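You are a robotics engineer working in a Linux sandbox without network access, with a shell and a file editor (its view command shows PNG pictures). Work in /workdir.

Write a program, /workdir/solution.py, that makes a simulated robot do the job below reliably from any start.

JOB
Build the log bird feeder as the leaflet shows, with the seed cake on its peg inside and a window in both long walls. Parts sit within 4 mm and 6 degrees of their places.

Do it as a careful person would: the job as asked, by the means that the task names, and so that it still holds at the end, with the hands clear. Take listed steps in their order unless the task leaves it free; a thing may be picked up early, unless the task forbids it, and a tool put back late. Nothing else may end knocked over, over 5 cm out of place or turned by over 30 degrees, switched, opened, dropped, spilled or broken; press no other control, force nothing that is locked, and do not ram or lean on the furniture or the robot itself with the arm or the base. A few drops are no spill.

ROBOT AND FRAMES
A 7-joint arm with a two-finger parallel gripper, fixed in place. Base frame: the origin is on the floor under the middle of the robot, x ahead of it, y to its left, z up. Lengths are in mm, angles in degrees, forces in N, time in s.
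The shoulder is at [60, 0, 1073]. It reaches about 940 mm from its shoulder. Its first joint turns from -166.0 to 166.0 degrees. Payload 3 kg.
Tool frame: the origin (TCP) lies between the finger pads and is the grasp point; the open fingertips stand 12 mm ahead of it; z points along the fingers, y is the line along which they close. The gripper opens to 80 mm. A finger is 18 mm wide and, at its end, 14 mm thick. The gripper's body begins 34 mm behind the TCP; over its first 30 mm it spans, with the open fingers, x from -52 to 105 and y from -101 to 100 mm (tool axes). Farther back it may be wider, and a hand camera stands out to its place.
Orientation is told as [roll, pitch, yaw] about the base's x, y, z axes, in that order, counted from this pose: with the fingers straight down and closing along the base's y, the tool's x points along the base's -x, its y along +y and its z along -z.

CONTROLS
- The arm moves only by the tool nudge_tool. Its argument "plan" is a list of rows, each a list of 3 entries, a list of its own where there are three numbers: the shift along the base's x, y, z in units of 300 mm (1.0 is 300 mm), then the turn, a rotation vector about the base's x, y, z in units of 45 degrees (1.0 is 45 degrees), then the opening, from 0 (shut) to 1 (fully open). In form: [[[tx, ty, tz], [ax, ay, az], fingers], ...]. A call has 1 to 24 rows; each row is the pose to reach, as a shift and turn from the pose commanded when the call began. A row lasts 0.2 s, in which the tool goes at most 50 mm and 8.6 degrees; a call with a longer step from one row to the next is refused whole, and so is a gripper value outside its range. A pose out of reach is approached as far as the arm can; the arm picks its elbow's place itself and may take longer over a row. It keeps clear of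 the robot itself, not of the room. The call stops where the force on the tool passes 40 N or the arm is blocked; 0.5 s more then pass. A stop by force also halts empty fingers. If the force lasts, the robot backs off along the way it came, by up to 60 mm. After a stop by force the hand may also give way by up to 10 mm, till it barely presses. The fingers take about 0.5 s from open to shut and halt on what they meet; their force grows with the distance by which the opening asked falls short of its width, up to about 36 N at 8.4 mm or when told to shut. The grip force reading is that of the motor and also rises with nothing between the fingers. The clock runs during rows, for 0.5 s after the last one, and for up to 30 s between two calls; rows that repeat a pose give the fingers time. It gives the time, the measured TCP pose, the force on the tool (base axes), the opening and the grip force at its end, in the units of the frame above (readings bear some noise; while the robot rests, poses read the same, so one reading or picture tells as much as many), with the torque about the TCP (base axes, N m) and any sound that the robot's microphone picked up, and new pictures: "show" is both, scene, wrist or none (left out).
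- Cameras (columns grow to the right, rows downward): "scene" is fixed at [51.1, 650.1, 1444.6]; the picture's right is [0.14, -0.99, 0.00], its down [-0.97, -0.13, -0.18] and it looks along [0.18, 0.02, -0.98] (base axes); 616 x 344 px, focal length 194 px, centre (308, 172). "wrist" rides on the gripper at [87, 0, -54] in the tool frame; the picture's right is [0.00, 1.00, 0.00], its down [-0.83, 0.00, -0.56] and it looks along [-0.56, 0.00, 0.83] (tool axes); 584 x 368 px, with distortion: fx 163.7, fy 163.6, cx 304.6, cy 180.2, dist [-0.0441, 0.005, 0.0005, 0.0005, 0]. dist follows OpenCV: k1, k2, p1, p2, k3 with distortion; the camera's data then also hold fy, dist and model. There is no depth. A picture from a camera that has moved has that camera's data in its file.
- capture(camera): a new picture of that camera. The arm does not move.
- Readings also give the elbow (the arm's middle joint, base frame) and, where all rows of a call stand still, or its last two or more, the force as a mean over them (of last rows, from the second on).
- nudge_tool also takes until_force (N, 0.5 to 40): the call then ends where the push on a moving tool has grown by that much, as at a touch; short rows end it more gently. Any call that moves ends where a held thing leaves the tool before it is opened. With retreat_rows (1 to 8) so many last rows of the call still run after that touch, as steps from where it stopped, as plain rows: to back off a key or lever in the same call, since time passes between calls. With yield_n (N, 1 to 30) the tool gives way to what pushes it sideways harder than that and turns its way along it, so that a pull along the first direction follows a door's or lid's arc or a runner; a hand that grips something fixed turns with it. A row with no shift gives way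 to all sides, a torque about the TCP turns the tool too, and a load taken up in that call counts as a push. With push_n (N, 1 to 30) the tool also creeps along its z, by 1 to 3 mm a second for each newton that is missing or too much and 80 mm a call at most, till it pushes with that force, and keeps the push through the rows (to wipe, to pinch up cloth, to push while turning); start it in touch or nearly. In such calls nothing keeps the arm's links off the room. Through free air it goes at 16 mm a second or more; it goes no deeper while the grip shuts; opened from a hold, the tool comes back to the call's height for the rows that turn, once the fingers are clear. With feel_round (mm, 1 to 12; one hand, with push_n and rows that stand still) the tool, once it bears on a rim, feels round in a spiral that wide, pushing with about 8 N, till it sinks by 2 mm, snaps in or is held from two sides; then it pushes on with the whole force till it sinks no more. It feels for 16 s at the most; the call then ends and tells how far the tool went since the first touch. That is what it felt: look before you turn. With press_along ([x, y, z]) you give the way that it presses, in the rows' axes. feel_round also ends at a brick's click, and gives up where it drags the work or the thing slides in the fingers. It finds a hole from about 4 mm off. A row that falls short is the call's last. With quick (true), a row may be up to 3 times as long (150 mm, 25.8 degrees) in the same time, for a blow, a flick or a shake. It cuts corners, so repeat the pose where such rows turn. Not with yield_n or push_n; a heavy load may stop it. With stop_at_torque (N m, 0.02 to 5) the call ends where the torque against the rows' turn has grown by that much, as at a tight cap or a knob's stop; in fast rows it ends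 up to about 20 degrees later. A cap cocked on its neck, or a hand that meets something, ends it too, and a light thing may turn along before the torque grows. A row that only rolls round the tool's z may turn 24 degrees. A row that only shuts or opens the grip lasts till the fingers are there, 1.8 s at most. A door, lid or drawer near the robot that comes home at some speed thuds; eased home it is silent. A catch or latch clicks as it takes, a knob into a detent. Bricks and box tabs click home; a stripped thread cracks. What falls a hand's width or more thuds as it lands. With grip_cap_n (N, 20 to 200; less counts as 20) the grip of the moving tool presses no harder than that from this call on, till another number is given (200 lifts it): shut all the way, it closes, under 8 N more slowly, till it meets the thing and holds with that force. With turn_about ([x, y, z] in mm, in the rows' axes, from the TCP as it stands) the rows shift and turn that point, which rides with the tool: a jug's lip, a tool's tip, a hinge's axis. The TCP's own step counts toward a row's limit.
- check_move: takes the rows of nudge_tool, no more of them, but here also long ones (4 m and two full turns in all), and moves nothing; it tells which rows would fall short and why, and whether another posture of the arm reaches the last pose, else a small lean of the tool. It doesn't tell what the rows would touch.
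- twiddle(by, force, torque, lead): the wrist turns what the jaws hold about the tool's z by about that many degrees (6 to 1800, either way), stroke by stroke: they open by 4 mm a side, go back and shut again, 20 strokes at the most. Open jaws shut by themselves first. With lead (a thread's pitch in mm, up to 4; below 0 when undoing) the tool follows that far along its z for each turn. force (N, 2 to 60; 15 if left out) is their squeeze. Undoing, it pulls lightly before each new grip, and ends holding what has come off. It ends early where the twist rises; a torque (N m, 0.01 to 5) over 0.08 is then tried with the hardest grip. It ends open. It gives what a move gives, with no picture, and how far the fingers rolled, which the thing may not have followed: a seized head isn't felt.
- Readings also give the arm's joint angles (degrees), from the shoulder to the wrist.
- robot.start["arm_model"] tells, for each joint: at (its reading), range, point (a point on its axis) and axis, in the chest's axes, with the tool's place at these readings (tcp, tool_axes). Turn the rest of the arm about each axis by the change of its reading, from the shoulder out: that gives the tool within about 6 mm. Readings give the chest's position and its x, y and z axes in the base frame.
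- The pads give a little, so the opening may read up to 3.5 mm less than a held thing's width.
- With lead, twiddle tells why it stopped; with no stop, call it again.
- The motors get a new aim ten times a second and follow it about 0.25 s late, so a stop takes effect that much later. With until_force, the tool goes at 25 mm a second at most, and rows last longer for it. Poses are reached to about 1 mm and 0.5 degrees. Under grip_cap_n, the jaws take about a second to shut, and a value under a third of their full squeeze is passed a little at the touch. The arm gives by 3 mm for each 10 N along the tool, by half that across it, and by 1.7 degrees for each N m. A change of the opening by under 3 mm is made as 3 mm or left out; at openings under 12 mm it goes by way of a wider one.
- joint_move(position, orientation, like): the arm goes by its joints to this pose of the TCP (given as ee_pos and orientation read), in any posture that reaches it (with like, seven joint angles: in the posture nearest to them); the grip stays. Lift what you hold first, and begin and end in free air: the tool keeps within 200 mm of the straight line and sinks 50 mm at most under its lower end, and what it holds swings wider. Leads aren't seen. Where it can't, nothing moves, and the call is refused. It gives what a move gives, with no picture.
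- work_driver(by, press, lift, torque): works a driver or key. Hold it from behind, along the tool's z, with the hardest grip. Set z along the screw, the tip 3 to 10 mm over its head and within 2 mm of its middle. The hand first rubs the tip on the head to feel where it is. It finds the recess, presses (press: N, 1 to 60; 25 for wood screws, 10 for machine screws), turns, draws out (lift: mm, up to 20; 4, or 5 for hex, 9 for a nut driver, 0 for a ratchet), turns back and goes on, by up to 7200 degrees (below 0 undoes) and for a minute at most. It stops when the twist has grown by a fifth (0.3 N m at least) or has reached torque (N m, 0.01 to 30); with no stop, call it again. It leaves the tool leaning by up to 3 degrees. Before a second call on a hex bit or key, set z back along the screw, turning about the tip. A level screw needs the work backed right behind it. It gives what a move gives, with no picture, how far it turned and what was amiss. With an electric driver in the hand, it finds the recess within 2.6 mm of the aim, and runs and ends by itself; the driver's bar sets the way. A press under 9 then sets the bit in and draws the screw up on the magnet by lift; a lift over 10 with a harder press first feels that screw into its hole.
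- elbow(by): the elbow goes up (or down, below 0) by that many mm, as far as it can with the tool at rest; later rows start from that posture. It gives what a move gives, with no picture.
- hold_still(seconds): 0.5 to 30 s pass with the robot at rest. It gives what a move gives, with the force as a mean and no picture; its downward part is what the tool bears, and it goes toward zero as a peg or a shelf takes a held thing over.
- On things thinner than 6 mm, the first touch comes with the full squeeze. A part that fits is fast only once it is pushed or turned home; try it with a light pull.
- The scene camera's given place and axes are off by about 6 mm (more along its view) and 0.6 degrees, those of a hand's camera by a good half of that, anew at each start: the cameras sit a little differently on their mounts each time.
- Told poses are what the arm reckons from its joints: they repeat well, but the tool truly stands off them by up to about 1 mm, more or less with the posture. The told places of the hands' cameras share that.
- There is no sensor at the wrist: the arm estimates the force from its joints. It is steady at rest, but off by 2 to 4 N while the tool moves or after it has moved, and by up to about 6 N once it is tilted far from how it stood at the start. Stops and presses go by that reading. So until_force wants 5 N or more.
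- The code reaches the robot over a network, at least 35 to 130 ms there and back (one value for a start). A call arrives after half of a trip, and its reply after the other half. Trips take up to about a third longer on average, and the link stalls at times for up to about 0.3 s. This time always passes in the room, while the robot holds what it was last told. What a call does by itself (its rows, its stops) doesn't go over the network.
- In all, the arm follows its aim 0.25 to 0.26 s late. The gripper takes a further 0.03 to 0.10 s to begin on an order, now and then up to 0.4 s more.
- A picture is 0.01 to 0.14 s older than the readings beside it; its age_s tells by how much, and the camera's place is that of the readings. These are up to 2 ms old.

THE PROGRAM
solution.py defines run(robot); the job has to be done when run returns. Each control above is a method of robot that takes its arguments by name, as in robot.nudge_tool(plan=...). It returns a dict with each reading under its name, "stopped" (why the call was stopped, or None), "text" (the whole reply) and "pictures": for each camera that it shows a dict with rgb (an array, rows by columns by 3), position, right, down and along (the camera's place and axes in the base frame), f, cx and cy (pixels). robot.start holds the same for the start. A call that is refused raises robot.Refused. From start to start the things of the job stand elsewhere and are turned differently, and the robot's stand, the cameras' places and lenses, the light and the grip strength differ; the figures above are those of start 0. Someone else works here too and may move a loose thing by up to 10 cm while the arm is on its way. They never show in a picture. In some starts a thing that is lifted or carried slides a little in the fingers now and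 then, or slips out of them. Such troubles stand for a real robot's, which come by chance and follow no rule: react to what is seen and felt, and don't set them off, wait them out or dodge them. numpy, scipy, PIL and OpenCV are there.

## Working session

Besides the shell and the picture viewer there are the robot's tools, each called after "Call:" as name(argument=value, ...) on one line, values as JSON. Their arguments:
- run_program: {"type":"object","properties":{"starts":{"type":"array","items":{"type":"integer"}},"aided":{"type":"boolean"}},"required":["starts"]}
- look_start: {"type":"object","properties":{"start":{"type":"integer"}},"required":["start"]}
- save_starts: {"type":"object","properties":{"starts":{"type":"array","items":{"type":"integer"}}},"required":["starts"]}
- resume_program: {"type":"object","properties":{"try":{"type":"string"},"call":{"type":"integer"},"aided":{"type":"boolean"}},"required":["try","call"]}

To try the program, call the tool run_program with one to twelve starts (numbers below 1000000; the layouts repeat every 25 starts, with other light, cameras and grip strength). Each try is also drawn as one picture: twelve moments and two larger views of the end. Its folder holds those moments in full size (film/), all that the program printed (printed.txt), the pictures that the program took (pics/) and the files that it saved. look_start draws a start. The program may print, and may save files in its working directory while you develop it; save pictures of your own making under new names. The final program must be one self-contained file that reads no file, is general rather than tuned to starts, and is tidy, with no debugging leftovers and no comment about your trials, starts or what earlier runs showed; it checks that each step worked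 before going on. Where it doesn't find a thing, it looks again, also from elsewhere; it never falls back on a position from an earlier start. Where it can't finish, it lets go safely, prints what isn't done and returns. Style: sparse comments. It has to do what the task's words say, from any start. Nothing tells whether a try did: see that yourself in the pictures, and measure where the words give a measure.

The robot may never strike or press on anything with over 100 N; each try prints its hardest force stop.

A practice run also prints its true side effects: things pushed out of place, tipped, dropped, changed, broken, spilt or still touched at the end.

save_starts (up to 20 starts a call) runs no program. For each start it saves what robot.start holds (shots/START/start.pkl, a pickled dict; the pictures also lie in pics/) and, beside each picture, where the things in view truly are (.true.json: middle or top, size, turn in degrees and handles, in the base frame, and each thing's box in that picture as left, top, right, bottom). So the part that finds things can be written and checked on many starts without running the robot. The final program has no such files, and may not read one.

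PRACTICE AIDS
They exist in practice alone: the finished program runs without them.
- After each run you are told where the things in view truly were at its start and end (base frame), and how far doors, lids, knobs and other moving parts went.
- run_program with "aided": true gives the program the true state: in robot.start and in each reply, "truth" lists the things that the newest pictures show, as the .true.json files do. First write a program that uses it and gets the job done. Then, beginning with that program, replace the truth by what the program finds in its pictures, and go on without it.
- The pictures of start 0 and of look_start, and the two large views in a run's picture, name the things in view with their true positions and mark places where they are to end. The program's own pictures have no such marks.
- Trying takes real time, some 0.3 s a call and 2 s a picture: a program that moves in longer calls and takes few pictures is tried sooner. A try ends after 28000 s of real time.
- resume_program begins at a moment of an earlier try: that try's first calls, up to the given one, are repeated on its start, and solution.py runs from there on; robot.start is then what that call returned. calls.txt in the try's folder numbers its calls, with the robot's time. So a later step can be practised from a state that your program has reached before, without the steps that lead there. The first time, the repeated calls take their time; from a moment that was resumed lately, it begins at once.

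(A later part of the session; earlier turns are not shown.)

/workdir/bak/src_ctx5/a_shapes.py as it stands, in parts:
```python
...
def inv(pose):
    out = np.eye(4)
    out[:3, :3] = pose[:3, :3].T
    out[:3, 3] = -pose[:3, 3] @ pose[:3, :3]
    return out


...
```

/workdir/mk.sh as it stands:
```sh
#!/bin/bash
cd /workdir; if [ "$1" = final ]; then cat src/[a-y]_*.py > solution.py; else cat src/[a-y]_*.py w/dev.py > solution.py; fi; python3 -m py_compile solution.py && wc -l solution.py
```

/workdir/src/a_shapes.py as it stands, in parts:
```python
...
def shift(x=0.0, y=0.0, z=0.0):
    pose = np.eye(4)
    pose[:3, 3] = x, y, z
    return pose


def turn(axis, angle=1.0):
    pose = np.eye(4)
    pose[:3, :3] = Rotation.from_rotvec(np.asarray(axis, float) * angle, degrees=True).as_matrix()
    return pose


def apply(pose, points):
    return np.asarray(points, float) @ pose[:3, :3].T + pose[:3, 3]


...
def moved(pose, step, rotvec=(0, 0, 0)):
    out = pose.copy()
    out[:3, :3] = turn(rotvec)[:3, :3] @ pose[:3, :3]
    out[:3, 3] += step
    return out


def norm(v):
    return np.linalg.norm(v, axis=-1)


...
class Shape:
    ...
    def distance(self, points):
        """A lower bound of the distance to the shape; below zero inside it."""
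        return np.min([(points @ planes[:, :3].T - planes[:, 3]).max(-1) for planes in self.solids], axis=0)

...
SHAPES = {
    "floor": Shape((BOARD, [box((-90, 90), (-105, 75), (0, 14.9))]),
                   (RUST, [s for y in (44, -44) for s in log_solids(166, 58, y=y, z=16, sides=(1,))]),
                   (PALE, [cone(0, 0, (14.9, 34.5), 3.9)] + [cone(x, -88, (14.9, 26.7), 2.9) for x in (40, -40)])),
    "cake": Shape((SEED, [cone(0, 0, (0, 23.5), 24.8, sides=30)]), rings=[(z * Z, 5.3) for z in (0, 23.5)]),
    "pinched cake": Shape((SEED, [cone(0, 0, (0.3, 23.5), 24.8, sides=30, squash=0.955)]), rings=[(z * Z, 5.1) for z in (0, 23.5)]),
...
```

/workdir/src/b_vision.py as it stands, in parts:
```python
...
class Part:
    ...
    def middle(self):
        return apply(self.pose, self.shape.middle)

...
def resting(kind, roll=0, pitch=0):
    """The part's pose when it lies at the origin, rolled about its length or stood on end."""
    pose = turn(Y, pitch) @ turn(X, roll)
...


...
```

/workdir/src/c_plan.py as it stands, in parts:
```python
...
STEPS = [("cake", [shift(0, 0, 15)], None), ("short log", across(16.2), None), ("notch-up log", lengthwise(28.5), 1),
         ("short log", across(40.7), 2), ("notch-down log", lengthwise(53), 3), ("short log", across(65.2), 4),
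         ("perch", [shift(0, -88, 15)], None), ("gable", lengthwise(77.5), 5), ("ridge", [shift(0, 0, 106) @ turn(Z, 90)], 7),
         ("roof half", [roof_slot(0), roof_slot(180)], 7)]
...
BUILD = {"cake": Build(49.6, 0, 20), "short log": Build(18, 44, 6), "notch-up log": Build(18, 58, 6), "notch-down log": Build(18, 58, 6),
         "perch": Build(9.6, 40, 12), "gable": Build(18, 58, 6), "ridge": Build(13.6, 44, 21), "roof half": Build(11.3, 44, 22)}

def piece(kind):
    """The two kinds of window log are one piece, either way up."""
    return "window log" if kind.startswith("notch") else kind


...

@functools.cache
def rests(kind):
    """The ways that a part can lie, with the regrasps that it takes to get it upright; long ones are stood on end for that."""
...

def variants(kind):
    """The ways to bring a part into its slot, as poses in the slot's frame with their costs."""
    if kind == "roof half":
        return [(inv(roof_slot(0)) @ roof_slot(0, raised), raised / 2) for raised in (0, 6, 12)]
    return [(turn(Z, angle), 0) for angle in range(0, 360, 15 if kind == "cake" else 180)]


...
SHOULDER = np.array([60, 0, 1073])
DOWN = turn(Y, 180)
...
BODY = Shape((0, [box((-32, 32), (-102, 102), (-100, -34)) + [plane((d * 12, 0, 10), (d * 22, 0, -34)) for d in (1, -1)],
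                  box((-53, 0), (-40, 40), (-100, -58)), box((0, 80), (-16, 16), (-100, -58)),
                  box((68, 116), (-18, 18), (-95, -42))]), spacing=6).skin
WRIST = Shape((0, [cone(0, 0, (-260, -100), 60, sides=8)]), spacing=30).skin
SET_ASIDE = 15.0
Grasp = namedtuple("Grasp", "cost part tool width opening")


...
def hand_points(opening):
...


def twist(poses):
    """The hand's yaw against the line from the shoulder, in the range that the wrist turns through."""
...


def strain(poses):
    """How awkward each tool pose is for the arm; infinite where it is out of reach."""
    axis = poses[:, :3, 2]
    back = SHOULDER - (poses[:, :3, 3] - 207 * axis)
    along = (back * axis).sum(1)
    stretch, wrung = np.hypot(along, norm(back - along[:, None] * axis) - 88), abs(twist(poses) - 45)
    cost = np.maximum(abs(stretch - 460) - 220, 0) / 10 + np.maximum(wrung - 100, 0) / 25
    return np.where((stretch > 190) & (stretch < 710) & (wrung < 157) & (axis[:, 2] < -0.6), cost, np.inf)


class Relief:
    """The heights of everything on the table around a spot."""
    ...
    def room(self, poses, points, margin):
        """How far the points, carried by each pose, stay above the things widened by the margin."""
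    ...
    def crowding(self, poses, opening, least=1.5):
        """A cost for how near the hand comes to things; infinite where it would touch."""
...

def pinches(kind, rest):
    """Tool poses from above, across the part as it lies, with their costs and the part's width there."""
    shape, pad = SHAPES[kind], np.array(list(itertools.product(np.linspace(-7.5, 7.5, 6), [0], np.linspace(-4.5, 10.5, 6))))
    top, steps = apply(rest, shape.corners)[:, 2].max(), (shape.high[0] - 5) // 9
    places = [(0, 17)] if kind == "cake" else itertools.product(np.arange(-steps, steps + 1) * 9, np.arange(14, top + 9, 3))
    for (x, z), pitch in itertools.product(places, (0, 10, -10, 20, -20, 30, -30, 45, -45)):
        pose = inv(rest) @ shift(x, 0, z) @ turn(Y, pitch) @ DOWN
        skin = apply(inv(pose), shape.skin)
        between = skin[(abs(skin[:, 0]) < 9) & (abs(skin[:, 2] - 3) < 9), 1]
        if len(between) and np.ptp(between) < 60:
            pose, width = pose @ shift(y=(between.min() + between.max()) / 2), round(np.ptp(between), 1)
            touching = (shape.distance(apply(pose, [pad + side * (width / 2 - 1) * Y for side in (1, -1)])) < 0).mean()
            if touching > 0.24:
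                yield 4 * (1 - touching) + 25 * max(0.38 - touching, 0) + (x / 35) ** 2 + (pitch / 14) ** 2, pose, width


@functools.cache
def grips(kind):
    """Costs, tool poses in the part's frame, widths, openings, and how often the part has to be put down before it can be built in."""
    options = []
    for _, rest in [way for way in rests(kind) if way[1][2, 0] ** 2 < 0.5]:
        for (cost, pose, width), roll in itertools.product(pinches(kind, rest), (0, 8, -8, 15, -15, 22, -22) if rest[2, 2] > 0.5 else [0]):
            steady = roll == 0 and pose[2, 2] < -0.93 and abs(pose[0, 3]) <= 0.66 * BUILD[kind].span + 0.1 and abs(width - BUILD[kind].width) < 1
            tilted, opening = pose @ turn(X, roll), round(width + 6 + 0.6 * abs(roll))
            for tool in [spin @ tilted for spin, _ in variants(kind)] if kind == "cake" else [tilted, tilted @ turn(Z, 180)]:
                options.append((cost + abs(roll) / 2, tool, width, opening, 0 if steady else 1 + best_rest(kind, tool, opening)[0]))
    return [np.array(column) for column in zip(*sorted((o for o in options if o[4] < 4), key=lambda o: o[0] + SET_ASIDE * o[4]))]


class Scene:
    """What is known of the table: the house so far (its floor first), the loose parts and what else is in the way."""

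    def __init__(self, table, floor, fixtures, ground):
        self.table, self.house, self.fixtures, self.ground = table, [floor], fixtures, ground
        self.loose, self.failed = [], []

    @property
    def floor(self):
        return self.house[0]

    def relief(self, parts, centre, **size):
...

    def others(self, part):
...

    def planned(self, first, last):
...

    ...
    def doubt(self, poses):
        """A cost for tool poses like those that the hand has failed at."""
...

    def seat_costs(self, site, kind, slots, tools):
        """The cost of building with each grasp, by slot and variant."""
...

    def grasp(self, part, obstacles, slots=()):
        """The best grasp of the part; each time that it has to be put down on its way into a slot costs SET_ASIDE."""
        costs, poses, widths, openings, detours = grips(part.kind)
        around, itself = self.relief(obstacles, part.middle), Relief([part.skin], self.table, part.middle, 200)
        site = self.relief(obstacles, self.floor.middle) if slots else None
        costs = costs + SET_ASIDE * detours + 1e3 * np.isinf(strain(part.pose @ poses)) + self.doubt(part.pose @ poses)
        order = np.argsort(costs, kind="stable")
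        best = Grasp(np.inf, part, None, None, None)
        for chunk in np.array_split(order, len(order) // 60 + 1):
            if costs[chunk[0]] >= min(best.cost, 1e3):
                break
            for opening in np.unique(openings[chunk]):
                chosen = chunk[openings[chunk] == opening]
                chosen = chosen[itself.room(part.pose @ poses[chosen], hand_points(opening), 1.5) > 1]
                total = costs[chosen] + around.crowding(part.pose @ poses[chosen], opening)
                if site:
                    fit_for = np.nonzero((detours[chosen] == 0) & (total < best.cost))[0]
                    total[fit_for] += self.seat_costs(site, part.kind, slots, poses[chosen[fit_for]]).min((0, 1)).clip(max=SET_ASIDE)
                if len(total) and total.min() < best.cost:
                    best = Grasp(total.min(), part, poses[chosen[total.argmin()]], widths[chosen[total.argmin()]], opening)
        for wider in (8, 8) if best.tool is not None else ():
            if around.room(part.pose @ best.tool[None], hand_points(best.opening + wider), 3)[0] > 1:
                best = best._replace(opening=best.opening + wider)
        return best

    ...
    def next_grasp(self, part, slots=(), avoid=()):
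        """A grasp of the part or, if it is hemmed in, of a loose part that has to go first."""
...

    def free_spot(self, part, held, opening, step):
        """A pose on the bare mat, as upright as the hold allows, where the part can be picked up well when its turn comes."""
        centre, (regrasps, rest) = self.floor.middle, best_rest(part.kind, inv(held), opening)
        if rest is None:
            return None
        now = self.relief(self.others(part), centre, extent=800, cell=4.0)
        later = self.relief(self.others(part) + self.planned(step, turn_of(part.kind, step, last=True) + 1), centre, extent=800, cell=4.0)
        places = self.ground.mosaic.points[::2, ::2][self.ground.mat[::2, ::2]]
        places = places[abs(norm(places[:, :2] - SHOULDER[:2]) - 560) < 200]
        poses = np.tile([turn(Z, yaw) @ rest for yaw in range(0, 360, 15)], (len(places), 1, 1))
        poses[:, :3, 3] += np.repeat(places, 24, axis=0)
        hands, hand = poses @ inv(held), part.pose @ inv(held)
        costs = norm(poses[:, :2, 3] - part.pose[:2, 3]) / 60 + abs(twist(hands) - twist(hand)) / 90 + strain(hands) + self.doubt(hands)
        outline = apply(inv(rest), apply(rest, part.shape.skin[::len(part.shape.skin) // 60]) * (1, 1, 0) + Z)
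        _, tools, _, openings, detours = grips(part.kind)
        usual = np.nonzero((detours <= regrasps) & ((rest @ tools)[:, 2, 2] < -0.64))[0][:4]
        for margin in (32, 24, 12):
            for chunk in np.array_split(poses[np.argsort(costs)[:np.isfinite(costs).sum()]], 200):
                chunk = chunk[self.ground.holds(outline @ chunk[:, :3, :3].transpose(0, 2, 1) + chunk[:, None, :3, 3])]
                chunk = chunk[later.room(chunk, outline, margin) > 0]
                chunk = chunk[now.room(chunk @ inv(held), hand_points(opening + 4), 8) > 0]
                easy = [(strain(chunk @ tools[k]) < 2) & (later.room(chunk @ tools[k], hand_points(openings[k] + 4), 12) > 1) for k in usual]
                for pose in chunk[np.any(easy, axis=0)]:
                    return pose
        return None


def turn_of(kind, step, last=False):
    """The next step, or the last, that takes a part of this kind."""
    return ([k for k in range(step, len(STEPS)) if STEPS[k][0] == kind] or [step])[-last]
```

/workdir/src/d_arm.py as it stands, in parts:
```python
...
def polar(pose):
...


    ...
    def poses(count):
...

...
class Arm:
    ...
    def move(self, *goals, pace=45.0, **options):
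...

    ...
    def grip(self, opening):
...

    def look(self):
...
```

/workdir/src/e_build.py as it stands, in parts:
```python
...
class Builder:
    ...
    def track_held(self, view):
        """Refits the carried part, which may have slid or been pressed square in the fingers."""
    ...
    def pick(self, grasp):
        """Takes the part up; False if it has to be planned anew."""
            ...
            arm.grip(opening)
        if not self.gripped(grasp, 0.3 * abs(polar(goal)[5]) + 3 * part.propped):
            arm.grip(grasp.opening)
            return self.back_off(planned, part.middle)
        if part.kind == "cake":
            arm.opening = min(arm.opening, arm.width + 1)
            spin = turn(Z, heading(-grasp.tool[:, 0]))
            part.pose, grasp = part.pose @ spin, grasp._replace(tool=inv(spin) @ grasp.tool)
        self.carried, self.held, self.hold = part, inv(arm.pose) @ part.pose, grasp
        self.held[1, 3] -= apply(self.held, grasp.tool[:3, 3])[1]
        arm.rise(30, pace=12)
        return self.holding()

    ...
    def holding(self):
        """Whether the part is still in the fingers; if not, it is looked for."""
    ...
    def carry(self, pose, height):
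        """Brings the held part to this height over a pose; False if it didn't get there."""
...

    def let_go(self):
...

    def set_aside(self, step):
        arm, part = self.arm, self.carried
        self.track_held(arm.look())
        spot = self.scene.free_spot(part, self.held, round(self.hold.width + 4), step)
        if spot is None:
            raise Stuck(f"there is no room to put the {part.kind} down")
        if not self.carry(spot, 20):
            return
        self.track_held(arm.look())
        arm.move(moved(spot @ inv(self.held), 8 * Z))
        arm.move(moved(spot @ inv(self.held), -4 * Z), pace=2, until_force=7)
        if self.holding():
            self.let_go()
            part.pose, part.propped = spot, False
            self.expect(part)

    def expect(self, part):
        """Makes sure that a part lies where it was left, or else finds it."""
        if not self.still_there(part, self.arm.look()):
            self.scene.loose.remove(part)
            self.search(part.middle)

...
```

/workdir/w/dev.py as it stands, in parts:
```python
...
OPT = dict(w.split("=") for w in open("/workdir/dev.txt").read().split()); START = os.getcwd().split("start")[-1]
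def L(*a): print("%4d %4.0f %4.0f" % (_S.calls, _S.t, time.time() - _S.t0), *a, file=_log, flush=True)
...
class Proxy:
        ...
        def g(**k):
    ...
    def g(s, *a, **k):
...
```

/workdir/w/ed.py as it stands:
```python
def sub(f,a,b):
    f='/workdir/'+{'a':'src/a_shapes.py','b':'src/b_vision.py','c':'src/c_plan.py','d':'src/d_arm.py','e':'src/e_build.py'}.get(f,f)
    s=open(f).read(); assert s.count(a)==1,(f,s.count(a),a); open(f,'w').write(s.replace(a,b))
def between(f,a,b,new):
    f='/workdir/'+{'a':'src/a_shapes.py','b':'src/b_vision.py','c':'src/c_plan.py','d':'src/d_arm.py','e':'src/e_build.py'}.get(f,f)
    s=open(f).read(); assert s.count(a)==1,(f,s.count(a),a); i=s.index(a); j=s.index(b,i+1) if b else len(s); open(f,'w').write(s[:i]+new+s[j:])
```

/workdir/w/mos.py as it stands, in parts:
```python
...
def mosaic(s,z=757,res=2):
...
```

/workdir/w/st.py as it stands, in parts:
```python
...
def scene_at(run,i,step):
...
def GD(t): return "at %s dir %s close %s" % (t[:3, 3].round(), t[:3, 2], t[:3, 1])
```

```bash
cd /workdir/w; python3 - <<'E'
from ed import *
between('c','@functools.cache\ndef rests(kind):','def variants(kind):','''# The peg or post by which a part is turned up from its side: where it is pinched, how the hand leans, and its width.
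PIVOTS = {"gable": ((45, 6.6, 54.6), 20, 6), "perch": ((40, 7.8, 9), 21, 15.8)}


@functools.cache
def rests(kind):
    """The ways that a part can lie: the regrasps to get it upright, its pose, and a pose from which it settles into that."""
    ways = [(0, 0, 0, 0)]
    if piece(kind) in ("short log", "window log", "ridge"):
        rolls = (90, -90, 180) if kind == "ridge" else (90, -90, 180, 45, -45, 135, -135)
        ways += [(1, 0, 90, 0), (1, 0, -90, 0)] + [(2, roll, 0, 0) for roll in rolls]
    elif kind in PIVOTS:
        ways += [(0, 0, 0, 15), (0, 0, 0, -15), (1, 90, 0, 0), (1, -90, 0, 0)]
    return [Rest(regrasps, resting(kind, roll, pitch), resting(kind, roll + lean, pitch)) for regrasps, roll, pitch, lean in ways]


def best_rest(kind, tool, opening):
    """The way nearest to upright in which the part can be put down from this hold; long parts are stood on end on the way."""
    for rest in rests(kind):
        if (rest.release @ tool)[2, 2] < -UPRIGHT:
            lowest = apply(rest.release @ tool, hand_points(opening))[:, 2].min()
            if lowest > -3:
                return rest._replace(release=moved(rest.release, max(1 - lowest, 0) * Z))
    return Rest(3, None, None)


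''')
sub('c','''

def piece(kind):''','''Rest = namedtuple("Rest", "regrasps pose release")


def piece(kind):''')
sub('c','''SET_ASIDE = 15.0
Grasp = namedtuple("Grasp", "cost part tool width opening")''','''SET_ASIDE = 15.0
UPRIGHT = 0.55  # the least downward share of the fingers' direction
Grasp = namedtuple("Grasp", "cost part tool roll width opening", defaults=[None] * 4)''')
sub('c','(axis[:, 2] < -0.6)','(axis[:, 2] < -UPRIGHT)')
between('c','def pinches(kind, rest):','class Scene:','''def pinches(kind, rest):
    """Tool poses from above, across the part as it lies, with their costs and the part's width there."""
    shape, pad = SHAPES[kind], np.array(list(itertools.product(np.linspace(-7.5, 7.5, 6), [0], np.linspace(-4.5, 10.5, 6))))
    top, steps = apply(rest, shape.corners)[:, 2].max(), (shape.high[0] - 5) // 9
    for pitch in (0, 10, -10, 20, -20, 30, -30, 45, -45):
        lowest = 12 * np.cos(np.radians(pitch)) + 9 * np.sin(np.radians(abs(pitch))) + 1.6
        for x, z in [(0, 17)] if kind == "cake" else itertools.product(np.arange(-steps, steps + 1) * 9, np.arange(lowest, top + 9, 3)):
            pose = inv(rest) @ shift(x, 0, z) @ turn(Y, pitch) @ DOWN
            skin = apply(inv(pose), shape.skin)
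            between = skin[(abs(skin[:, 0]) < 9) & (abs(skin[:, 2] - 3) < 9), 1]
            if len(between) and np.ptp(between) < 60:
                pose, width = pose @ shift(y=(between.min() + between.max()) / 2), round(np.ptp(between), 1)
                touching = (shape.distance(apply(pose, [pad + side * (width / 2 - 1) * Y for side in (1, -1)])) < 0).mean()
                if touching > 0.24:
                    cost = 4 * (1 - touching) + 25 * max(0.38 - touching, 0) + (x / 35) ** 2 + (pitch / 14) ** 2
                    spins = [spin for spin, _ in variants(kind)] if kind == "cake" else [pose @ turn(Z, flip) @ inv(pose) for flip in (0, 180)]
                    yield from ((cost, spin @ pose, width) for spin in spins)
    if kind in PIVOTS and abs(rest[2, 1]) > 0.9:
        (x, y, z), lean, width = PIVOTS[kind]
        side = np.sign(rest[2, 1])
        yield from ((5, shift(d * x, side * y, z) @ turn(Z, 90 * side) @ turn(Y, 90 - lean) @ DOWN, width) for d in (1, -1))


@functools.cache
def grips(kind):
    """Costs, tool poses in the part's frame, rolls against its faces, widths, openings, and the put-downs before it can be built in."""
    options = []
    for rest in [way.pose for way in rests(kind) if way.pose[2, 0] ** 2 < 0.5 and np.allclose(way.pose, way.release)]:
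        itself = Relief([apply(rest, SHAPES[kind].skin)], 0, np.zeros(3), 250)
        for cost, pose, width in pinches(kind, rest):
            steady = pose[2, 2] < -0.93 and abs(pose[0, 3]) <= 0.66 * BUILD[kind].span + 0.1 and abs(width - BUILD[kind].width) < 1
            detours = 0 if steady else 1 + best_rest(kind, pose, round(width + 4)).regrasps
            for roll in (0, 8, -8, 15, -15, 22, -22) if rest[2, 2] > 0.9 else [0]:
                tool, opening = pose @ turn(X, roll), round(width + 6 + 0.6 * abs(roll))
                if detours < 4 and itself.room(rest @ tool[None], hand_points(opening), 0)[0] > 0.3:
                    options.append((cost + abs(roll) / 2, tool, roll, width, opening, max(detours, abs(roll) > 15)))
    return [np.array(column) for column in zip(*sorted(options, key=lambda o: o[0] + SET_ASIDE * o[5]))]


''')
between('c','        costs, poses, widths, openings, detours = grips(part.kind)','        for wider in (8, 8)','''        costs, poses, rolls, widths, openings, detours = grips(part.kind)
        around, itself = self.relief(obstacles, part.middle), Relief([part.skin], self.table, part.middle, 200)
        site = self.relief(obstacles, self.floor.middle) if slots else None
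        costs = costs + SET_ASIDE * detours + 1e3 * np.isinf(strain(part.pose @ poses)) + self.doubt(part.pose @ poses)
        order = np.argsort(costs, kind="stable")
        best = Grasp(np.inf, part)
        for chunk in np.array_split(order, len(order) // 60 + 1):
            if costs[chunk[0]] >= min(best.cost, 1e3):
                break
            for opening, roll in set(zip(openings[chunk], rolls[chunk])):
                chosen = chunk[(openings[chunk] == opening) & (rolls[chunk] == roll)]
                chosen = chosen[itself.room(part.pose @ poses[chosen], hand_points(opening), 1) > -0.5]
                total = costs[chosen] + around.crowding(part.pose @ poses[chosen], opening)
                if site:
                    fit_for = np.nonzero((detours[chosen] == 0) & (total < best.cost))[0]
                    holds = poses[chosen[fit_for]] @ turn(X, -roll)
                    total[fit_for] += self.seat_costs(site, part.kind, slots, holds).min((0, 1)).clip(max=SET_ASIDE)
                if len(total) and total.min() < best.cost:
                    best = Grasp(total.min(), part, poses[chosen[total.argmin()]], roll, widths[chosen[total.argmin()]], opening)
''')
sub('c','''            if around.room(part.pose @ best.tool[None], hand_points(best.opening + wider), 3)[0] > 1:''','''            if min(relief.room(part.pose @ best.tool[None], hand_points(best.opening + wider), 3)[0] for relief in (around, itself)) > 1:''')
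between('c','    def free_spot(self, part, held, opening, step):','def turn_of(','''    def free_spot(self, part, held, opening, step):
        """A Rest on the bare mat, as upright as the hold allows, where the part can be picked up well when its turn comes."""
        centre, rest = self.floor.middle, best_rest(part.kind, inv(held), opening)
        if rest.pose is None:
            return None
        now = self.relief(self.others(part), centre, extent=800, cell=4.0)
        later = self.relief(self.others(part) + self.planned(step, turn_of(part.kind, step, last=True) + 1), centre, extent=800, cell=4.0)
        points = self.ground.mosaic.points[::2, ::2][self.ground.mat[::2, ::2]]
        points = points[abs(norm(points[:, :2] - SHOULDER[:2]) - 560) < 200]
        places = np.tile([turn(Z, yaw) for yaw in range(0, 360, 15)], (len(points), 1, 1))
        places[:, :3, 3] = np.repeat(points, 24, axis=0)
        tool, hand = rest.release @ inv(held), part.pose @ inv(held)
        costs = norm(places[:, :2, 3] - part.pose[:2, 3]) / 60 + abs(twist(places @ tool) - twist(hand)) / 90
        costs += strain(places @ tool) + self.doubt(places @ tool)
        outline = apply(rest.pose, part.shape.skin[::len(part.shape.skin) // 60]) * (1, 1, 0) + Z
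        _, tools, _, _, openings, detours = grips(part.kind)
        tools = rest.pose @ tools
        usual = np.nonzero((detours <= rest.regrasps) & (tools[:, 2, 2] < -UPRIGHT))[0]
        itself = Relief([apply(rest.pose, part.shape.skin)], 0, np.zeros(3), 250)
        usual = list(itertools.islice((k for k in usual if itself.room(tools[None, k], hand_points(openings[k]), 0)[0] > 0.3), 4))
        for margin in (32, 24, 12):
            for chunk in np.array_split(places[np.argsort(costs)[:np.isfinite(costs).sum()]], 200):
                chunk = chunk[self.ground.holds(outline @ chunk[:, :3, :3].transpose(0, 2, 1) + chunk[:, None, :3, 3])]
                chunk = chunk[later.room(chunk, outline, margin) > 0]
                chunk = chunk[now.room(chunk @ tool, hand_points(opening + 4), 8) > 0]
                easy = [(strain(chunk @ tools[k]) < 2) & (later.room(chunk @ tools[k], hand_points(openings[k] + 4), 12) > 0) for k in usual]
                for place in chunk[np.any(easy, axis=0)]:
                    return rest._replace(pose=place @ rest.pose, release=place @ rest.release)
        return None


''')
sub('e','''inv(arm.pose) @ part.pose, grasp
''','''turn(X, grasp.roll) @ inv(arm.pose) @ part.pose, grasp
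''')
between('e','        if not self.carry(spot, 20):','    def expect(','''        if not self.carry(spot.release, 20):
            return
        self.track_held(arm.look())
        arm.move(moved(spot.release @ inv(self.held), 8 * Z))
        arm.move(moved(spot.release @ inv(self.held), -4 * Z), pace=2, until_force=7)
        if self.holding():
            self.let_go()
            part.pose, part.propped = spot.pose, False
            self.expect(part)

''')
E
cat > t6.py <<'E'
from st import *
for k in BUILD:
    t0=time.time(); c,p,r,w,o,d=grips(k); print(k,len(c),np.bincount(d),'%.1fs'%(time.time()-t0))
    for rest in rests(k):
        up=(rest.pose@p)[:,2,2]<-UPRIGHT
        itself = Relief([apply(rest.pose, SHAPES[k].skin)], 0, np.zeros(3), 250)
        ok=[i for i in np.nonzero(up)[0] if itself.room(rest.pose@p[None,i],hand_points(o[i]),1)[0]>-0.5 and apply(rest.pose@p[i],hand_points(o[i]))[:,2].min()>1.4]
        if np.allclose(rest.pose,rest.release) and k!='notch-down log':
            i=ok[0] if ok else None
            print('   up',rest.pose[2,:3].round(1),len(ok),*([d[i],'%.1f'%c[i],GD(p[i]),r[i],w[i],o[i]] if ok else []))
E
OMP_NUM_THREADS=1 python3 t6.py
```

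```text
cake 168 [120  48] 0.1s
   up [0. 0. 1.] 168 0 1.3 at [ 0.  0. 17.] dir [ 0.  0. -1.] close [0. 1. 0.] 0 49.9 56
short log 6419 [1106 2168  235 2910] 2.7s
   up [0. 0. 1.] 2605 0 0.7 at [ 0.  0. 14.] dir [ 0.  0. -1.] close [0. 1. 0.] 0 18.0 24
   up [-1.  0.  0.] 218 1 11.4 at [ 0. -0. 19.] dir [ 0.71  0.   -0.71] close [ 0. -1.  0.] 0 18.0 24
   up [1. 0. 0.] 216 1 11.4 at [ 0.  0. 19.] dir [-0.71  0.   -0.71] close [0. 1. 0.] 0 18.0 24
   up [0. 1. 0.] 356 2 12.0 at [-0.  7. 12.] dir [-0.71 -0.71 -0.  ] close [ 0.  0. -1.] 0 24.0 30
   up [ 0. -1.  0.] 356 2 12.0 at [-0. -7. 12.] dir [-0.71  0.71 -0.  ] close [0. 0. 1.] 0 24.0 30
   up [ 0.  0. -1.] 868 2 11.0 at [-0. -0.  8.] dir [-0.71 -0.    0.71] close [-0. -1. -0.] 0 18.0 24
   up [0.  0.7 0.7] 370 2 12.4 at [-0.  3. 15.] dir [-0.71 -0.5  -0.5 ] close [ 0.    0.71 -0.71] 0 23.3 29
   up [ 0.  -0.7  0.7] 369 2 12.4 at [-0. -3. 15.] dir [-0.71  0.5  -0.5 ] close [-0.    0.71  0.71] 0 23.3 29
   up [ 0.   0.7 -0.7] 369 2 12.4 at [0. 3. 9.] dir [-0.71 -0.5   0.5 ] close [-0.   -0.71 -0.71] 0 23.3 29
   up [ 0.  -0.7 -0.7] 370 2 12.4 at [ 0. -3.  9.] dir [-0.71  0.5   0.5 ] close [ 0.   -0.71  0.71] 0 23.3 29
notch-up log 5607 [ 551 1792  228 3036] 2.7s
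   up [0. 0. 1.] 1803 0 1.9 at [-36.   0.  14.] dir [ 0.  0. -1.] close [0. 1. 0.] 0 18.0 24
   up [-1.  0.  0.] 132 1 12.8 at [-45.  -0.  16.] dir [ 0.71  0.   -0.71] close [ 0. -1.  0.] 0 18.0 24
   up [1. 0. 0.] 133 1 12.8 at [45.  0. 16.] dir [-0.71  0.   -0.71] close [0. 1. 0.] 0 18.0 24
   up [0. 1. 0.] 368 2 11.7 at [-0.  7.  5.] dir [-0.71 -0.71 -0.  ] close [ 0.  0. -1.] 0 10.6 17
   up [ 0. -1.  0.] 367 2 11.7 at [-0. -7.  5.] dir [-0.71  0.71 -0.  ] close [0. 0. 1.] 0 10.6 17
   up [ 0.  0. -1.] 972 2 12.3 at [0. 0. 2.] dir [-0.71 -0.    0.71] close [-0. -1. -0.] 0 18.0 24
   up [0.  0.7 0.7] 287 2 14.4 at [36.  3. 15.] dir [-0.71 -0.5  -0.5 ] close [ 0.    0.71 -0.71] 0 23.3 29
   up [ 0.  -0.7  0.7] 283 2 14.4 at [36. -3. 15.] dir [-0.71  0.5  -0.5 ] close [-0.    0.71  0.71] 0 23.3 29
   up [ 0.   0.7 -0.7] 415 2 13.8 at [36.  3.  9.] dir [-0.71 -0.5   0.5 ] close [-0.   -0.71 -0.71] 0 23.3 29
   up [ 0.  -0.7 -0.7] 417 2 13.8 at [36. -3.  9.] dir [-0.71  0.5   0.5 ] close [ 0.   -0.71  0.71] 0 23.3 29
notch-down log 6689 [1413 2283  194 2799] 2.8s
perch 4140 [1520 2240  380] 0.7s
   up [0. 0. 1.] 3380 0 2.0 at [-0.  0. 23.] dir [ 0.  0. -1.] close [0. 1. 0.] 0 9.6 16
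   up [0. 1. 0.] 190 2 2.0 at [-0.  6. 24.] dir [ 0. -1. -0.] close [ 0.  0. -1.] 0 10.0 16
   up [ 0. -1.  0.] 190 2 2.0 at [-0. -6. 24.] dir [ 0.  1. -0.] close [0. 0. 1.] 0 10.0 16
gable 12363 [4358 7133  872] 2.6s
   up [0. 0. 1.] 10639 0 0.0 at [ 0.  0. 17.] dir [ 0.  0. -1.] close [0. 1. 0.] 0 18.0 24
   up [0. 1. 0.] 430 2 2.0 at [-18.   5.  24.] dir [ 0. -1. -0.] close [ 0.  0. -1.] 0 47.4 53
   up [ 0. -1.  0.] 430 2 2.0 at [-18.  -5.  24.] dir [ 0.  1. -0.] close [0. 0. 1.] 0 47.4 53
ridge 18519 [ 3430 11596   257  3236] 3.7s
   up [0. 0. 1.] 13428 0 0.0 at [ 0.  0. 14.] dir [ 0.  0. -1.] close [0. 1. 0.] 0 13.6 20
   up [-1.  0.  0.] 493 1 10.7 at [-9.  0. 34.] dir [ 0.71  0.   -0.71] close [ 0. -1.  0.] 0 13.6 20
   up [1. 0. 0.] 493 1 10.7 at [ 9.  0. 34.] dir [-0.71  0.   -0.71] close [0. 1. 0.] 0 13.6 20
   up [0. 1. 0.] 492 2 12.7 at [ 0. 10. 20.] dir [-0.71 -0.71 -0.  ] close [ 0.  0. -1.] 0 39.6 46
   up [ 0. -1.  0.] 492 2 12.7 at [  0. -10.  20.] dir [-0.71  0.71 -0.  ] close [0. 0. 1.] 0 39.6 46
   up [ 0.  0. -1.] 2252 2 10.7 at [18.  0.  8.] dir [-0.71 -0.    0.71] close [-0. -1. -0.] 0 13.6 20
roof half 1896 [ 490 1406] 0.6s
   up [0. 0. 1.] 1546 0 1.3 at [ 0. 17. 20.] dir [ 0.  0. -1.] close [0. 1. 0.] 0 11.3 17
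```

```bash
cd /workdir/w; cat > t7.py <<'E'
from st import *
for kind in PIVOTS:
    rest=resting(kind,90); itself = Relief([apply(rest, SHAPES[kind].skin)], 0, np.zeros(3), 250)
    (x,y,z),lean,w=PIVOTS[kind]
    for lean in (10,15,20,23):
      y=-SHAPES[kind].high[1]+1.6+9*np.sin(np.radians(lean))+12*np.cos(np.radians(lean))
      for dz in (-2,-1,0,1,2):
        pose=shift(x,y,z+dz)@turn(Z,90)@turn(Y,90-lean)@DOWN
        out=[]
        for op in (round(w+3),round(w+6)):
            pts=hand_points(op); out+= [itself.room(rest@pose[None],pts,0)[0], SHAPES[kind].distance(apply(pose,pts)).min()]
        r=best_rest(kind,pose,round(w+4))
        low=[apply(resting(kind,a)@pose,hand_points(round(w+4)))[:,2].min() for a in (15,20)]
        print(kind,lean,'y %.1f'%y,z+dz,np.array(out),r.regrasps,np.array(low),'stud',apply(pose,(-5.5,0,8.2))[1:],apply(pose,(5.5,0,8.2))[1:])
E
python3 t7.py
```

```text
gable 10 y 6.0 52.6 [1.6  0.7  1.6  0.09] 1 [31.16 37.65] stud [-1.14 45.76] [-3.05 56.59]
gable 10 y 6.0 53.6 [1.6 1.5 1.6 1. ] 1 [32.13 38.59] stud [-1.14 46.76] [-3.05 57.59]
gable 10 y 6.0 54.6 [1.6  1.5  1.6  1.91] 1 [33.09 39.53] stud [-1.14 47.76] [-3.05 58.59]
gable 10 y 6.0 55.6 [1.6  1.5  1.6  2.83] 1 [34.06 40.47] stud [-1.14 48.76] [-3.05 59.59]
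gable 10 y 6.0 56.6 [1.6 1.5 1.6 3. ] 1 [35.03 41.41] stud [-1.14 49.76] [-3.05 60.59]
gable 15 y 6.5 52.6 [  1.6   -0.08 -11.74  -0.69] 1 [37.93 40.48] stud [ 0.02 45.17] [-2.82 55.79]
gable 15 y 6.5 53.6 [1.6  0.83 1.6  0.22] 1 [38.89 41.42] stud [ 0.02 46.17] [-2.82 56.79]
gable 15 y 6.5 54.6 [1.6  1.5  1.6  1.14] 1 [39.86 42.36] stud [ 0.02 47.17] [-2.82 57.79]
gable 15 y 6.5 55.6 [1.6  1.66 1.6  2.05] 1 [40.82 43.3 ] stud [ 0.02 48.17] [-2.82 58.79]
gable 15 y 6.5 56.6 [1.6  1.66 1.6  2.96] 1 [41.79 44.24] stud [ 0.02 49.17] [-2.82 59.79]
gable 20 y 7.0 52.6 [  1.6   -0.78 -10.76  -1.39] 0 [40.68 40.28] stud [ 1.13 44.63] [-2.63 54.96]
gable 20 y 7.0 53.6 [  1.6    0.14 -10.24  -0.47] 0 [41.65 41.22] stud [ 1.13 45.63] [-2.63 55.96]
gable 20 y 7.0 54.6 [1.6  1.05 1.6  0.44] 0 [42.61 42.16] stud [ 1.13 46.63] [-2.63 56.96]
gable 20 y 7.0 55.6 [1.6  1.5  1.6  1.35] 0 [43.58 43.1 ] stud [ 1.13 47.63] [-2.63 57.96]
gable 20 y 7.0 56.6 [1.6  1.5  1.6  2.27] 0 [44.55 44.04] stud [ 1.13 48.63] [-2.63 58.96]
gable 23 y 7.2 52.6 [ 1.6  -1.15 -9.95 -1.76] 0 [40.51 40.19] stud [ 1.76 44.33] [-2.53 54.46]
gable 23 y 7.2 53.6 [ 1.6  -0.24 -9.37 -0.85] 0 [41.48 41.13] stud [ 1.76 45.33] [-2.53 55.46]
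gable 23 y 7.2 54.6 [1.6  0.67 1.6  0.06] 0 [42.44 42.07] stud [ 1.76 46.33] [-2.53 56.46]
gable 23 y 7.2 55.6 [1.6  1.5  1.6  0.98] 0 [43.41 43.01] stud [ 1.76 47.33] [-2.53 57.46]
gable 23 y 7.2 56.6 [1.6  1.5  1.6  1.89] 0 [44.37 43.95] stud [ 1.76 48.33] [-2.53 58.46]
perch 10 y 7.0 7 [1.6  1.6  1.6  2.44] 1 [-12.88  -5.2 ] stud [-0.16  0.16] [-2.07 10.99]
perch 10 y 7.0 8 [1.6  1.6  1.6  1.95] 1 [-11.92  -4.26] stud [-0.16  1.16] [-2.07 11.99]
perch 10 y 7.0 9 [1.6  0.95 1.6  0.95] 1 [-10.95  -3.32] stud [-0.16  2.16] [-2.07 12.99]
perch 10 y 7.0 10 [-0.59 -0.05 -0.59 -0.05] 1 [-9.99 -2.38] stud [-0.16  3.16] [-2.07 13.99]
perch 10 y 7.0 11 [-6.67 -0.59 -6.67 -0.59] 1 [-9.02 -1.44] stud [-0.16  4.16] [-2.07 14.99]
perch 15 y 7.5 7 [1.6  1.6  1.6  2.42] 1 [-6.12 -2.37] stud [ 1.   -0.43] [-1.84 10.19]
perch 15 y 7.5 8 [1.6  1.6  1.6  2.18] 1 [-5.15 -1.43] stud [1.   0.57] [-1.84 11.19]
perch 15 y 7.5 9 [1.6  1.22 1.6  1.22] 1 [-4.19 -0.49] stud [1.   1.57] [-1.84 12.19]
perch 15 y 7.5 10 [1.6  0.22 1.6  0.22] 1 [-3.22  0.45] stud [1.   2.57] [-1.84 13.19]
perch 15 y 7.5 11 [-3.77 -0.78 -3.77 -0.78] 1 [-2.26  1.39] stud [1.   3.57] [-1.84 14.19]
perch 20 y 7.9 7 [1.6 1.6 1.6 2.5] 1 [-3.36 -2.57] stud [ 2.11 -0.97] [-1.65  9.36]
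perch 20 y 7.9 8 [1.6  1.6  1.6  1.82] 0 [-2.4  -1.63] stud [2.11 0.03] [-1.65 10.36]
perch 20 y 7.9 9 [1.6  1.56 1.6  1.56] 0 [-1.43 -0.69] stud [2.11 1.03] [-1.65 11.36]
perch 20 y 7.9 10 [1.6  0.56 1.6  0.56] 0 [-0.47  0.25] stud [2.11 2.03] [-1.65 12.36]
perch 20 y 7.9 11 [-1.08 -0.44 -1.08 -0.44] 0 [0.5  1.19] stud [2.11 3.03] [-1.65 13.36]
perch 23 y 8.1 7 [1.6  1.6  1.6  2.58] 1 [-3.54 -2.66] stud [ 2.74 -1.27] [-1.55  8.86]
perch 23 y 8.1 8 [1.6  1.58 1.6  1.58] 0 [-2.57 -1.72] stud [ 2.74 -0.27] [-1.55  9.86]
perch 23 y 8.1 9 [1.6  1.55 1.6  1.55] 0 [-1.6  -0.78] stud [2.74 0.73] [-1.55 10.86]
perch 23 y 8.1 10 [1.55 0.79 1.55 0.79] 0 [-0.64  0.16] stud [2.74 1.73] [-1.55 11.86]
perch 23 y 8.1 11 [-1.29 -0.21 -1.29 -0.21] 0 [0.33 1.1 ] stud [2.74 2.73] [-1.55 12.86]
```

```bash
cd /workdir/w; python3 - <<'E'
from ed import *
sub('c','PIVOTS = {"gable": ((45, 6.6, 54.6), 20, 6), "perch": ((40, 7.8, 9), 21, 15.8)}','PIVOTS = {"gable": ((46.5, 7, 54.6), 6), "perch": ((40, 7.9, 9), 15.8)}')
sub('c','where it is pinched, how the hand leans, and its width.','where it is pinched, and its width.')
sub('c','''        (x, y, z), lean, width = PIVOTS[kind]
        side = np.sign(rest[2, 1])
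''','''        ((x, y, z), width), side = PIVOTS[kind], np.sign(rest[2, 1])
''')
sub('c','turn(Y, 90 - lean) @ DOWN','turn(Y, 70) @ DOWN')
sub('c','''            for roll in (0, 8, -8, 15, -15, 22, -22) if rest[2, 2] > 0.9 else [0]:''','''            cost += max(10 - itself.room(rest @ pose[None], BODY, 2)[0], 0) / 2
            for roll in (0, 8, -8, 15, -15, 22, -22) if rest[2, 2] > 0.9 else [0]:''')
sub('c','hand_points(opening), 1) > -0.5]','hand_points(opening), 0) > 0]')
E
sed -i 's/hand_points(o\[i\]),1)\[0\]>-0.5/hand_points(o[i]),0)[0]>0/' t6.py; OMP_NUM_THREADS=1 python3 t6.py | cut -c1-130 | grep -v '0\.7 *-\?0\.7\]'; cat > t8.py <<'E'
from st import *
sc,me,r=scene_at('031_start155',-1,2)
def show(g): print(g.part.kind,'%.1f'%g.cost,g.tool is not None and GD(g.tool),g.roll,g.width,g.opening)
for kind,roll in (('notch-up log',90),('notch-up log',45),('short log',90),('gable',90),('perch',90),('ridge',90),('notch-up log',180)):
    p=Part(kind,shift(213,683,sc.table)@turn(Z,50)@resting(kind,roll)); sc.loose=[q for q in sc.loose if q is not me]+[p]; me=p
    print('==',kind,roll)
    for k in range(5):
        t0=time.time(); g=sc.grasp(p,sc.others(p),STEPS[2][1]); show(g)
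        if g.tool is None or p.pose[2,2]>0.99: break
        held=turn(X,g.roll)@inv(g.tool); s=sc.free_spot(p,held,round(g.width+4),2)
        if s is None: print('no spot'); break
        p.pose=s.pose; print('    ->',p.middle.round(),p.pose[2,:3].round(1),polar(s.release@inv(held)),'%.1fs'%(time.time()-t0))
E
OMP_NUM_THREADS=1 python3 t8.py
```

```text
cake 168 [120  48] 0.2s
   up [0. 0. 1.] 168 0 1.3 at [ 0.  0. 17.] dir [ 0.  0. -1.] close [0. 1. 0.] 0 49.9 56
short log 6419 [1106 2168  235 2910] 3.5s
   up [0. 0. 1.] 2628 0 0.7 at [ 0.  0. 14.] dir [ 0.  0. -1.] close [0. 1. 0.] 0 18.0 24
   up [-1.  0.  0.] 220 1 12.7 at [-36.  -0.  19.] dir [ 0.71  0.   -0.71] close [ 0. -1.  0.] 0 18.0 24
   up [1. 0. 0.] 220 1 12.7 at [36.  0. 19.] dir [-0.71  0.   -0.71] close [0. 1. 0.] 0 18.0 24
   up [0. 1. 0.] 359 2 13.5 at [-0.  7. 12.] dir [-0.71 -0.71 -0.  ] close [ 0.  0. -1.] 0 24.0 30
   up [ 0. -1.  0.] 359 2 13.5 at [-0. -7. 12.] dir [-0.71  0.71 -0.  ] close [0. 0. 1.] 0 24.0 30
   up [ 0.  0. -1.] 881 2 12.7 at [36.  0.  5.] dir [-0.71 -0.    0.71] close [-0. -1. -0.] 0 18.0 24
notch-up log 5607 [ 551 1792  228 3036] 3.8s
   up [0. 0. 1.] 1820 0 1.9 at [-36.   0.  14.] dir [ 0.  0. -1.] close [0. 1. 0.] 0 18.0 24
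   up [-1.  0.  0.] 144 1 14.0 at [-54.  -0.  16.] dir [ 0.71  0.   -0.71] close [ 0. -1.  0.] 0 18.0 24
   up [1. 0. 0.] 148 1 14.0 at [54.  0. 16.] dir [-0.71  0.   -0.71] close [0. 1. 0.] 0 18.0 24
   up [0. 1. 0.] 386 2 12.7 at [-9. 10.  5.] dir [ 0.71 -0.71 -0.  ] close [ 0. -0.  1.] 0 10.6 17
   up [ 0. -1.  0.] 386 2 12.7 at [ -9. -10.   5.] dir [ 0.71  0.71 -0.  ] close [ 0. -0. -1.] 0 10.6 17
   up [ 0.  0. -1.] 986 2 13.6 at [18.  0.  2.] dir [-0.71 -0.    0.71] close [-0. -1. -0.] 0 18.0 24
notch-down log 6689 [1413 2283  194 2799] 4.1s
perch 4140 [1520 2240  380] 1.0s
   up [0. 0. 1.] 3388 0 2.0 at [-0.  0. 23.] dir [ 0.  0. -1.] close [0. 1. 0.] 0 9.6 16
   up [0. 1. 0.] 192 1 5.0 at [40.  8.  9.] dir [-0.   -0.94 -0.34] close [-1.  0.  0.] 0 15.8 22
   up [ 0. -1.  0.] 192 1 5.0 at [40. -8.  9.] dir [-0.    0.94 -0.34] close [1. 0. 0.] 0 15.8 22
gable 12363 [4358 7133  872] 3.5s
   up [0. 0. 1.] 10897 0 0.0 at [ 0.  0. 26.] dir [ 0.  0. -1.] close [0. 1. 0.] 0 18.0 24
   up [0. 1. 0.] 438 1 5.0 at [46.  7. 55.] dir [-0.   -0.94 -0.34] close [-1.  0.  0.] 0 6.0 12
   up [ 0. -1.  0.] 438 1 5.0 at [46. -7. 55.] dir [-0.    0.94 -0.34] close [1. 0. 0.] 0 6.0 12
ridge 18519 [ 3430 11596   257  3236] 5.0s
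   up [0. 0. 1.] 14128 0 0.0 at [ 0.  0. 17.] dir [ 0.  0. -1.] close [0. 1. 0.] 0 13.6 20
   up [-1.  0.  0.] 559 1 12.6 at [-18.  -0.  40.] dir [ 0.71  0.   -0.71] close [ 0. -1.  0.] 0 13.6 20
   up [1. 0. 0.] 549 1 12.6 at [18.  0. 40.] dir [-0.71  0.   -0.71] close [0. 1. 0.] 0 13.6 20
   up [0. 1. 0.] 492 2 12.9 at [18. 10. 20.] dir [-0.71 -0.71 -0.  ] close [ 0.  0. -1.] 0 39.6 46
   up [ 0. -1.  0.] 492 2 12.9 at [ 18. -10.  20.] dir [-0.71  0.71 -0.  ] close [0. 0. 1.] 0 39.6 46
   up [ 0.  0. -1.] 2483 2 12.6 at [18.  0. -1.] dir [-0.71 -0.    0.71] close [-0. -1. -0.] 0 13.6 20
roof half 1896 [ 490 1406] 0.7s
   up [0. 0. 1.] 1822 0 1.3 at [ 0. 17. 20.] dir [ 0.  0. -1.] close [0. 1. 0.] 0 11.3 17
== notch-up log 90
notch-up log 57.1 at [-72.   8.  12.] dir [ 0. -1. -0.] close [ 0.  0. -1.] 0 24.0 46
    -> [592. 464. 749.] [0. 1. 0.] [714.44  35.32 756.95  99.68  -0.     0.  ] 4.2s
notch-up log 44.9 at [-9. 10.  5.] dir [ 0.71 -0.71 -0.  ] close [ 0. -0.  1.] 0 10.6 33
    -> [580. 464. 823.] [-1.  0.  0.] [685.34  41.37 832.35 -11.37 -45.     0.  ] 0.1s
notch-up log 30.9 at [-54.  -0.  16.] dir [ 0.71  0.   -0.71] close [ 0. -1.  0.] 0 18.0 40
    -> [652. 224. 752.] [0. 0. 1.] [657.01  16.43 756.8  -61.43  45.     0.  ] 0.1s
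notch-up log 3.6 at [36.  0. 20.] dir [ 0.  0. -1.] close [0. 1. 0.] 0 18.0 40
== notch-up log 45
notch-up log 57.0 at [-72.   7.  19.] dir [ 0.17 -0.7  -0.7 ] close [-0.    0.71 -0.71] 0 23.3 45
    -> [592. 464. 752.] [0.  0.7 0.7] [714.44  35.32 761.33  99.68 -10.    -0.  ] 0.7s
notch-up log 50.1 at [-36.   3.  15.] dir [ 0.   -0.71 -0.71] close [ 0.    0.71 -0.71] 0 23.3 45
    -> [652. 236. 752.] [0.  0.7 0.7] [643.47  18.56 756.95 101.44   0.     0.  ] 0.3s
notch-up log 49.8 at [ 0.  6. 13.] dir [ 0.   -0.71 -0.71] close [ 0.    0.71 -0.71] 0 16.0 38
    -> [652. 236. 752.] [0.  0.7 0.7] [633.67  21.69 756.95  98.31   0.     0.  ] 0.4s
notch-up log 49.8 at [ 0.  6. 13.] dir [ 0.   -0.71 -0.71] close [ 0.    0.71 -0.71] 0 16.0 38
    -> [652. 236. 752.] [0.  0.7 0.7] [633.67  21.69 756.95  98.31   0.     0.  ] 0.4s
notch-up log 49.8 at [ 0.  6. 13.] dir [ 0.   -0.71 -0.71] close [ 0.    0.71 -0.71] 0 16.0 38
    -> [652. 236. 752.] [0.  0.7 0.7] [633.67  21.69 756.95  98.31   0.     0.  ] 0.3s
== short log 90
short log 54.6 at [-63.   8.  12.] dir [ 0. -1. -0.] close [ 0.  0. -1.] 0 24.0 30
    -> [592. 464. 749.] [0. 1. 0.] [712.98  36.04 756.95  98.96  -0.     0.  ] 3.6s
short log 48.1 at [ 0. 10. 12.] dir [ 0.71 -0.71 -0.  ] close [ 0. -0.  1.] 0 24.0 46
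    -> [580. 464. 809.] [-1.  0.  0.] [686.49  41.69 809.35   3.31 -45.     0.  ] 0.1s
short log 29.0 at [-36.  -0.  19.] dir [ 0.71  0.   -0.71] close [ 0. -1.  0.] 0 18.0 40
    -> [628. 224. 752.] [0. 0. 1.] [633.6   18.97 759.8  -48.97  45.     0.  ] 0.1s
short log 4.2 at [27.  0. 24.] dir [-0.17  0.   -0.98] close [0. 1. 0.] 0 18.0 40
== gable 90
gable 24.0 at [46.  7. 55.] dir [-0.   -0.94 -0.34] close [-1.  0.  0.] 0 6.0 12
    -> [220. 644. 765.] [0. 0. 1.] [708.12  74.93 797.23  75.07  55.     0.  ] 3.4s
gable 0.0 at [-0.  0. 29.] dir [ 0.  0. -1.] close [0. 1. 0.] 0 18.0 40
== perch 90
perch 33.0 at [-0.  9. 24.] dir [ 0. -1. -0.] close [ 0.  0. -1.] 0 10.0 32
    -> [232. 656. 748.] [0. 1. 0.] [676.58  74.81 756.95 -14.81  -0.     0.  ] 1.1s
perch 24.0 at [40.  8.  9.] dir [-0.   -0.94 -0.34] close [-1.  0.  0.] 0 15.8 22
    -> [100. 464. 758.] [0. 0. 1.] [485.37  89.44 755.61 135.56  55.     0.  ] 0.1s
perch 2.0 at [-0.  0. 29.] dir [ 0.  0. -1.] close [0. 1. 0.] 0 9.6 32
== ridge 90
ridge 54.1 at [-72.  13.  20.] dir [ 0. -1. -0.] close [ 0.  0. -1.] 0 39.6 62
    -> [640. 212. 747.] [0. 1. 0.] [560.14  24.31 759.95 -39.31   0.     0.  ] 5.2s
ridge 47.1 at [ 0. 13. 20.] dir [ 0.71 -0.71 -0.  ] close [ 0. -0.  1.] 0 39.6 62
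    -> [640. 236. 826.] [-1.  0.  0.] [634.02  21.24 825.85 128.76 -45.     0.  ] 0.2s
ridge 27.6 at [-18.  -0.  40.] dir [ 0.71  0.   -0.71] close [ 0. -1.  0.] 0 13.6 36
    -> [652. 236. 760.] [0. 0. 1.] [634.97  23.34 780.8   96.66  45.     0.  ] 0.1s
ridge 0.0 at [ 0.  0. 29.] dir [ 0.  0. -1.] close [ 0. -1.  0.] 0 13.6 36
== notch-up log 180
notch-up log 48.5 at [-36.  -0.   6.] dir [-0.17 -0.    0.98] close [ 0. -1. -0.] 0 18.0 24
    -> [100. 440. 752.] [ 0.  0. -1.] [419.68  81.03 758.33  53.97  10.    -0.  ] 0.2s
notch-up log 43.6 at [18.  0.  2.] dir [-0.71 -0.    0.71] close [-0. -1. -0.] 0 18.0 40
    -> [100. 452. 823.] [1. 0. 0.] [452.08  83.64 841.35  81.36 -45.     0.  ] 0.1s
notch-up log 30.9 at [54.  0. 16.] dir [-0.71  0.   -0.71] close [0. 1. 0.] 0 18.0 40
    -> [604. 176. 752.] [0. 0. 1.] [598.27  13.32 756.8  -58.32  45.    -0.  ] 0.2s
notch-up log 3.6 at [-36.   0.  20.] dir [ 0.  0. -1.] close [ 0. -1.  0.] 0 18.0 40
```

```bash
cd /workdir/w; python3 - <<'E'
from ed import *
sub('c','o[0] + SET_ASIDE * o[5]','o[0] + SET_ASIDE * o[5] ** 2')
sub('c','costs + SET_ASIDE * detours + 1e3','costs + SET_ASIDE * detours ** 2 + 1e3')
sub('c','''"""The best grasp of the part; each time that it has to be put down on its way into a slot costs SET_ASIDE."""''','''"""The best grasp of the part; it costs dearly if the part has to be put down on its way into a slot."""''')
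E
cat > exp_drop.py <<'E'
def _build(b):
    arm, scene = b.arm, b.scene
    for kind in OPT["kinds"].split("/")[int(START) % 2].replace("_", " ").split(","):
        L("#### TEST", kind)
        g = min((scene.grasp(p, scene.others(p)) for p in scene.loose if p.kind == kind and p.pose[2, 2] > .99), key=lambda g: g.cost)
        if not b.pick(g): continue
        spot = scene.free_spot(b.carried, b.held, 24, 0)
        if not b.carry(spot.pose, 80): continue
        aim = arm.aim; side = 1 if (aim[:3, 1] @ (aim[:3, 3] - SHOULDER)) < 0 else -1
        arm.move(aim @ turn(X, 65 * side)); arm.grip(40); arm.move(aim); arm.grip(0)
        known = [p for p in scene.loose if p is not b.carried]
        b.holding()
        for k in range(6):
            new = [p for p in scene.loose if piece(p.kind) == piece(kind) and not any(norm(p.middle - q.middle) < 8 for q in known)]
            if not new: L("#### LOST"); break
            p = new[0]; L("#### STATE", p.kind, p.middle, p.pose[2, :3], p.score)
            if p.pose[2, 2] > 0.99: break
            g = scene.next_grasp(p)
            if g.tool is None: L("#### NO GRASP"); break
            if b.pick(g): b.set_aside(0)
            if g.part is not p: known.append(g.part)
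Builder.build = _build
E
cd ..; echo "skip=031 exp=exp_drop.py kinds=gable,short_log,perch/perch,notch-up_log,ridge,gable" > dev.txt; ./mk.sh
```

```text
1728 solution.py
```

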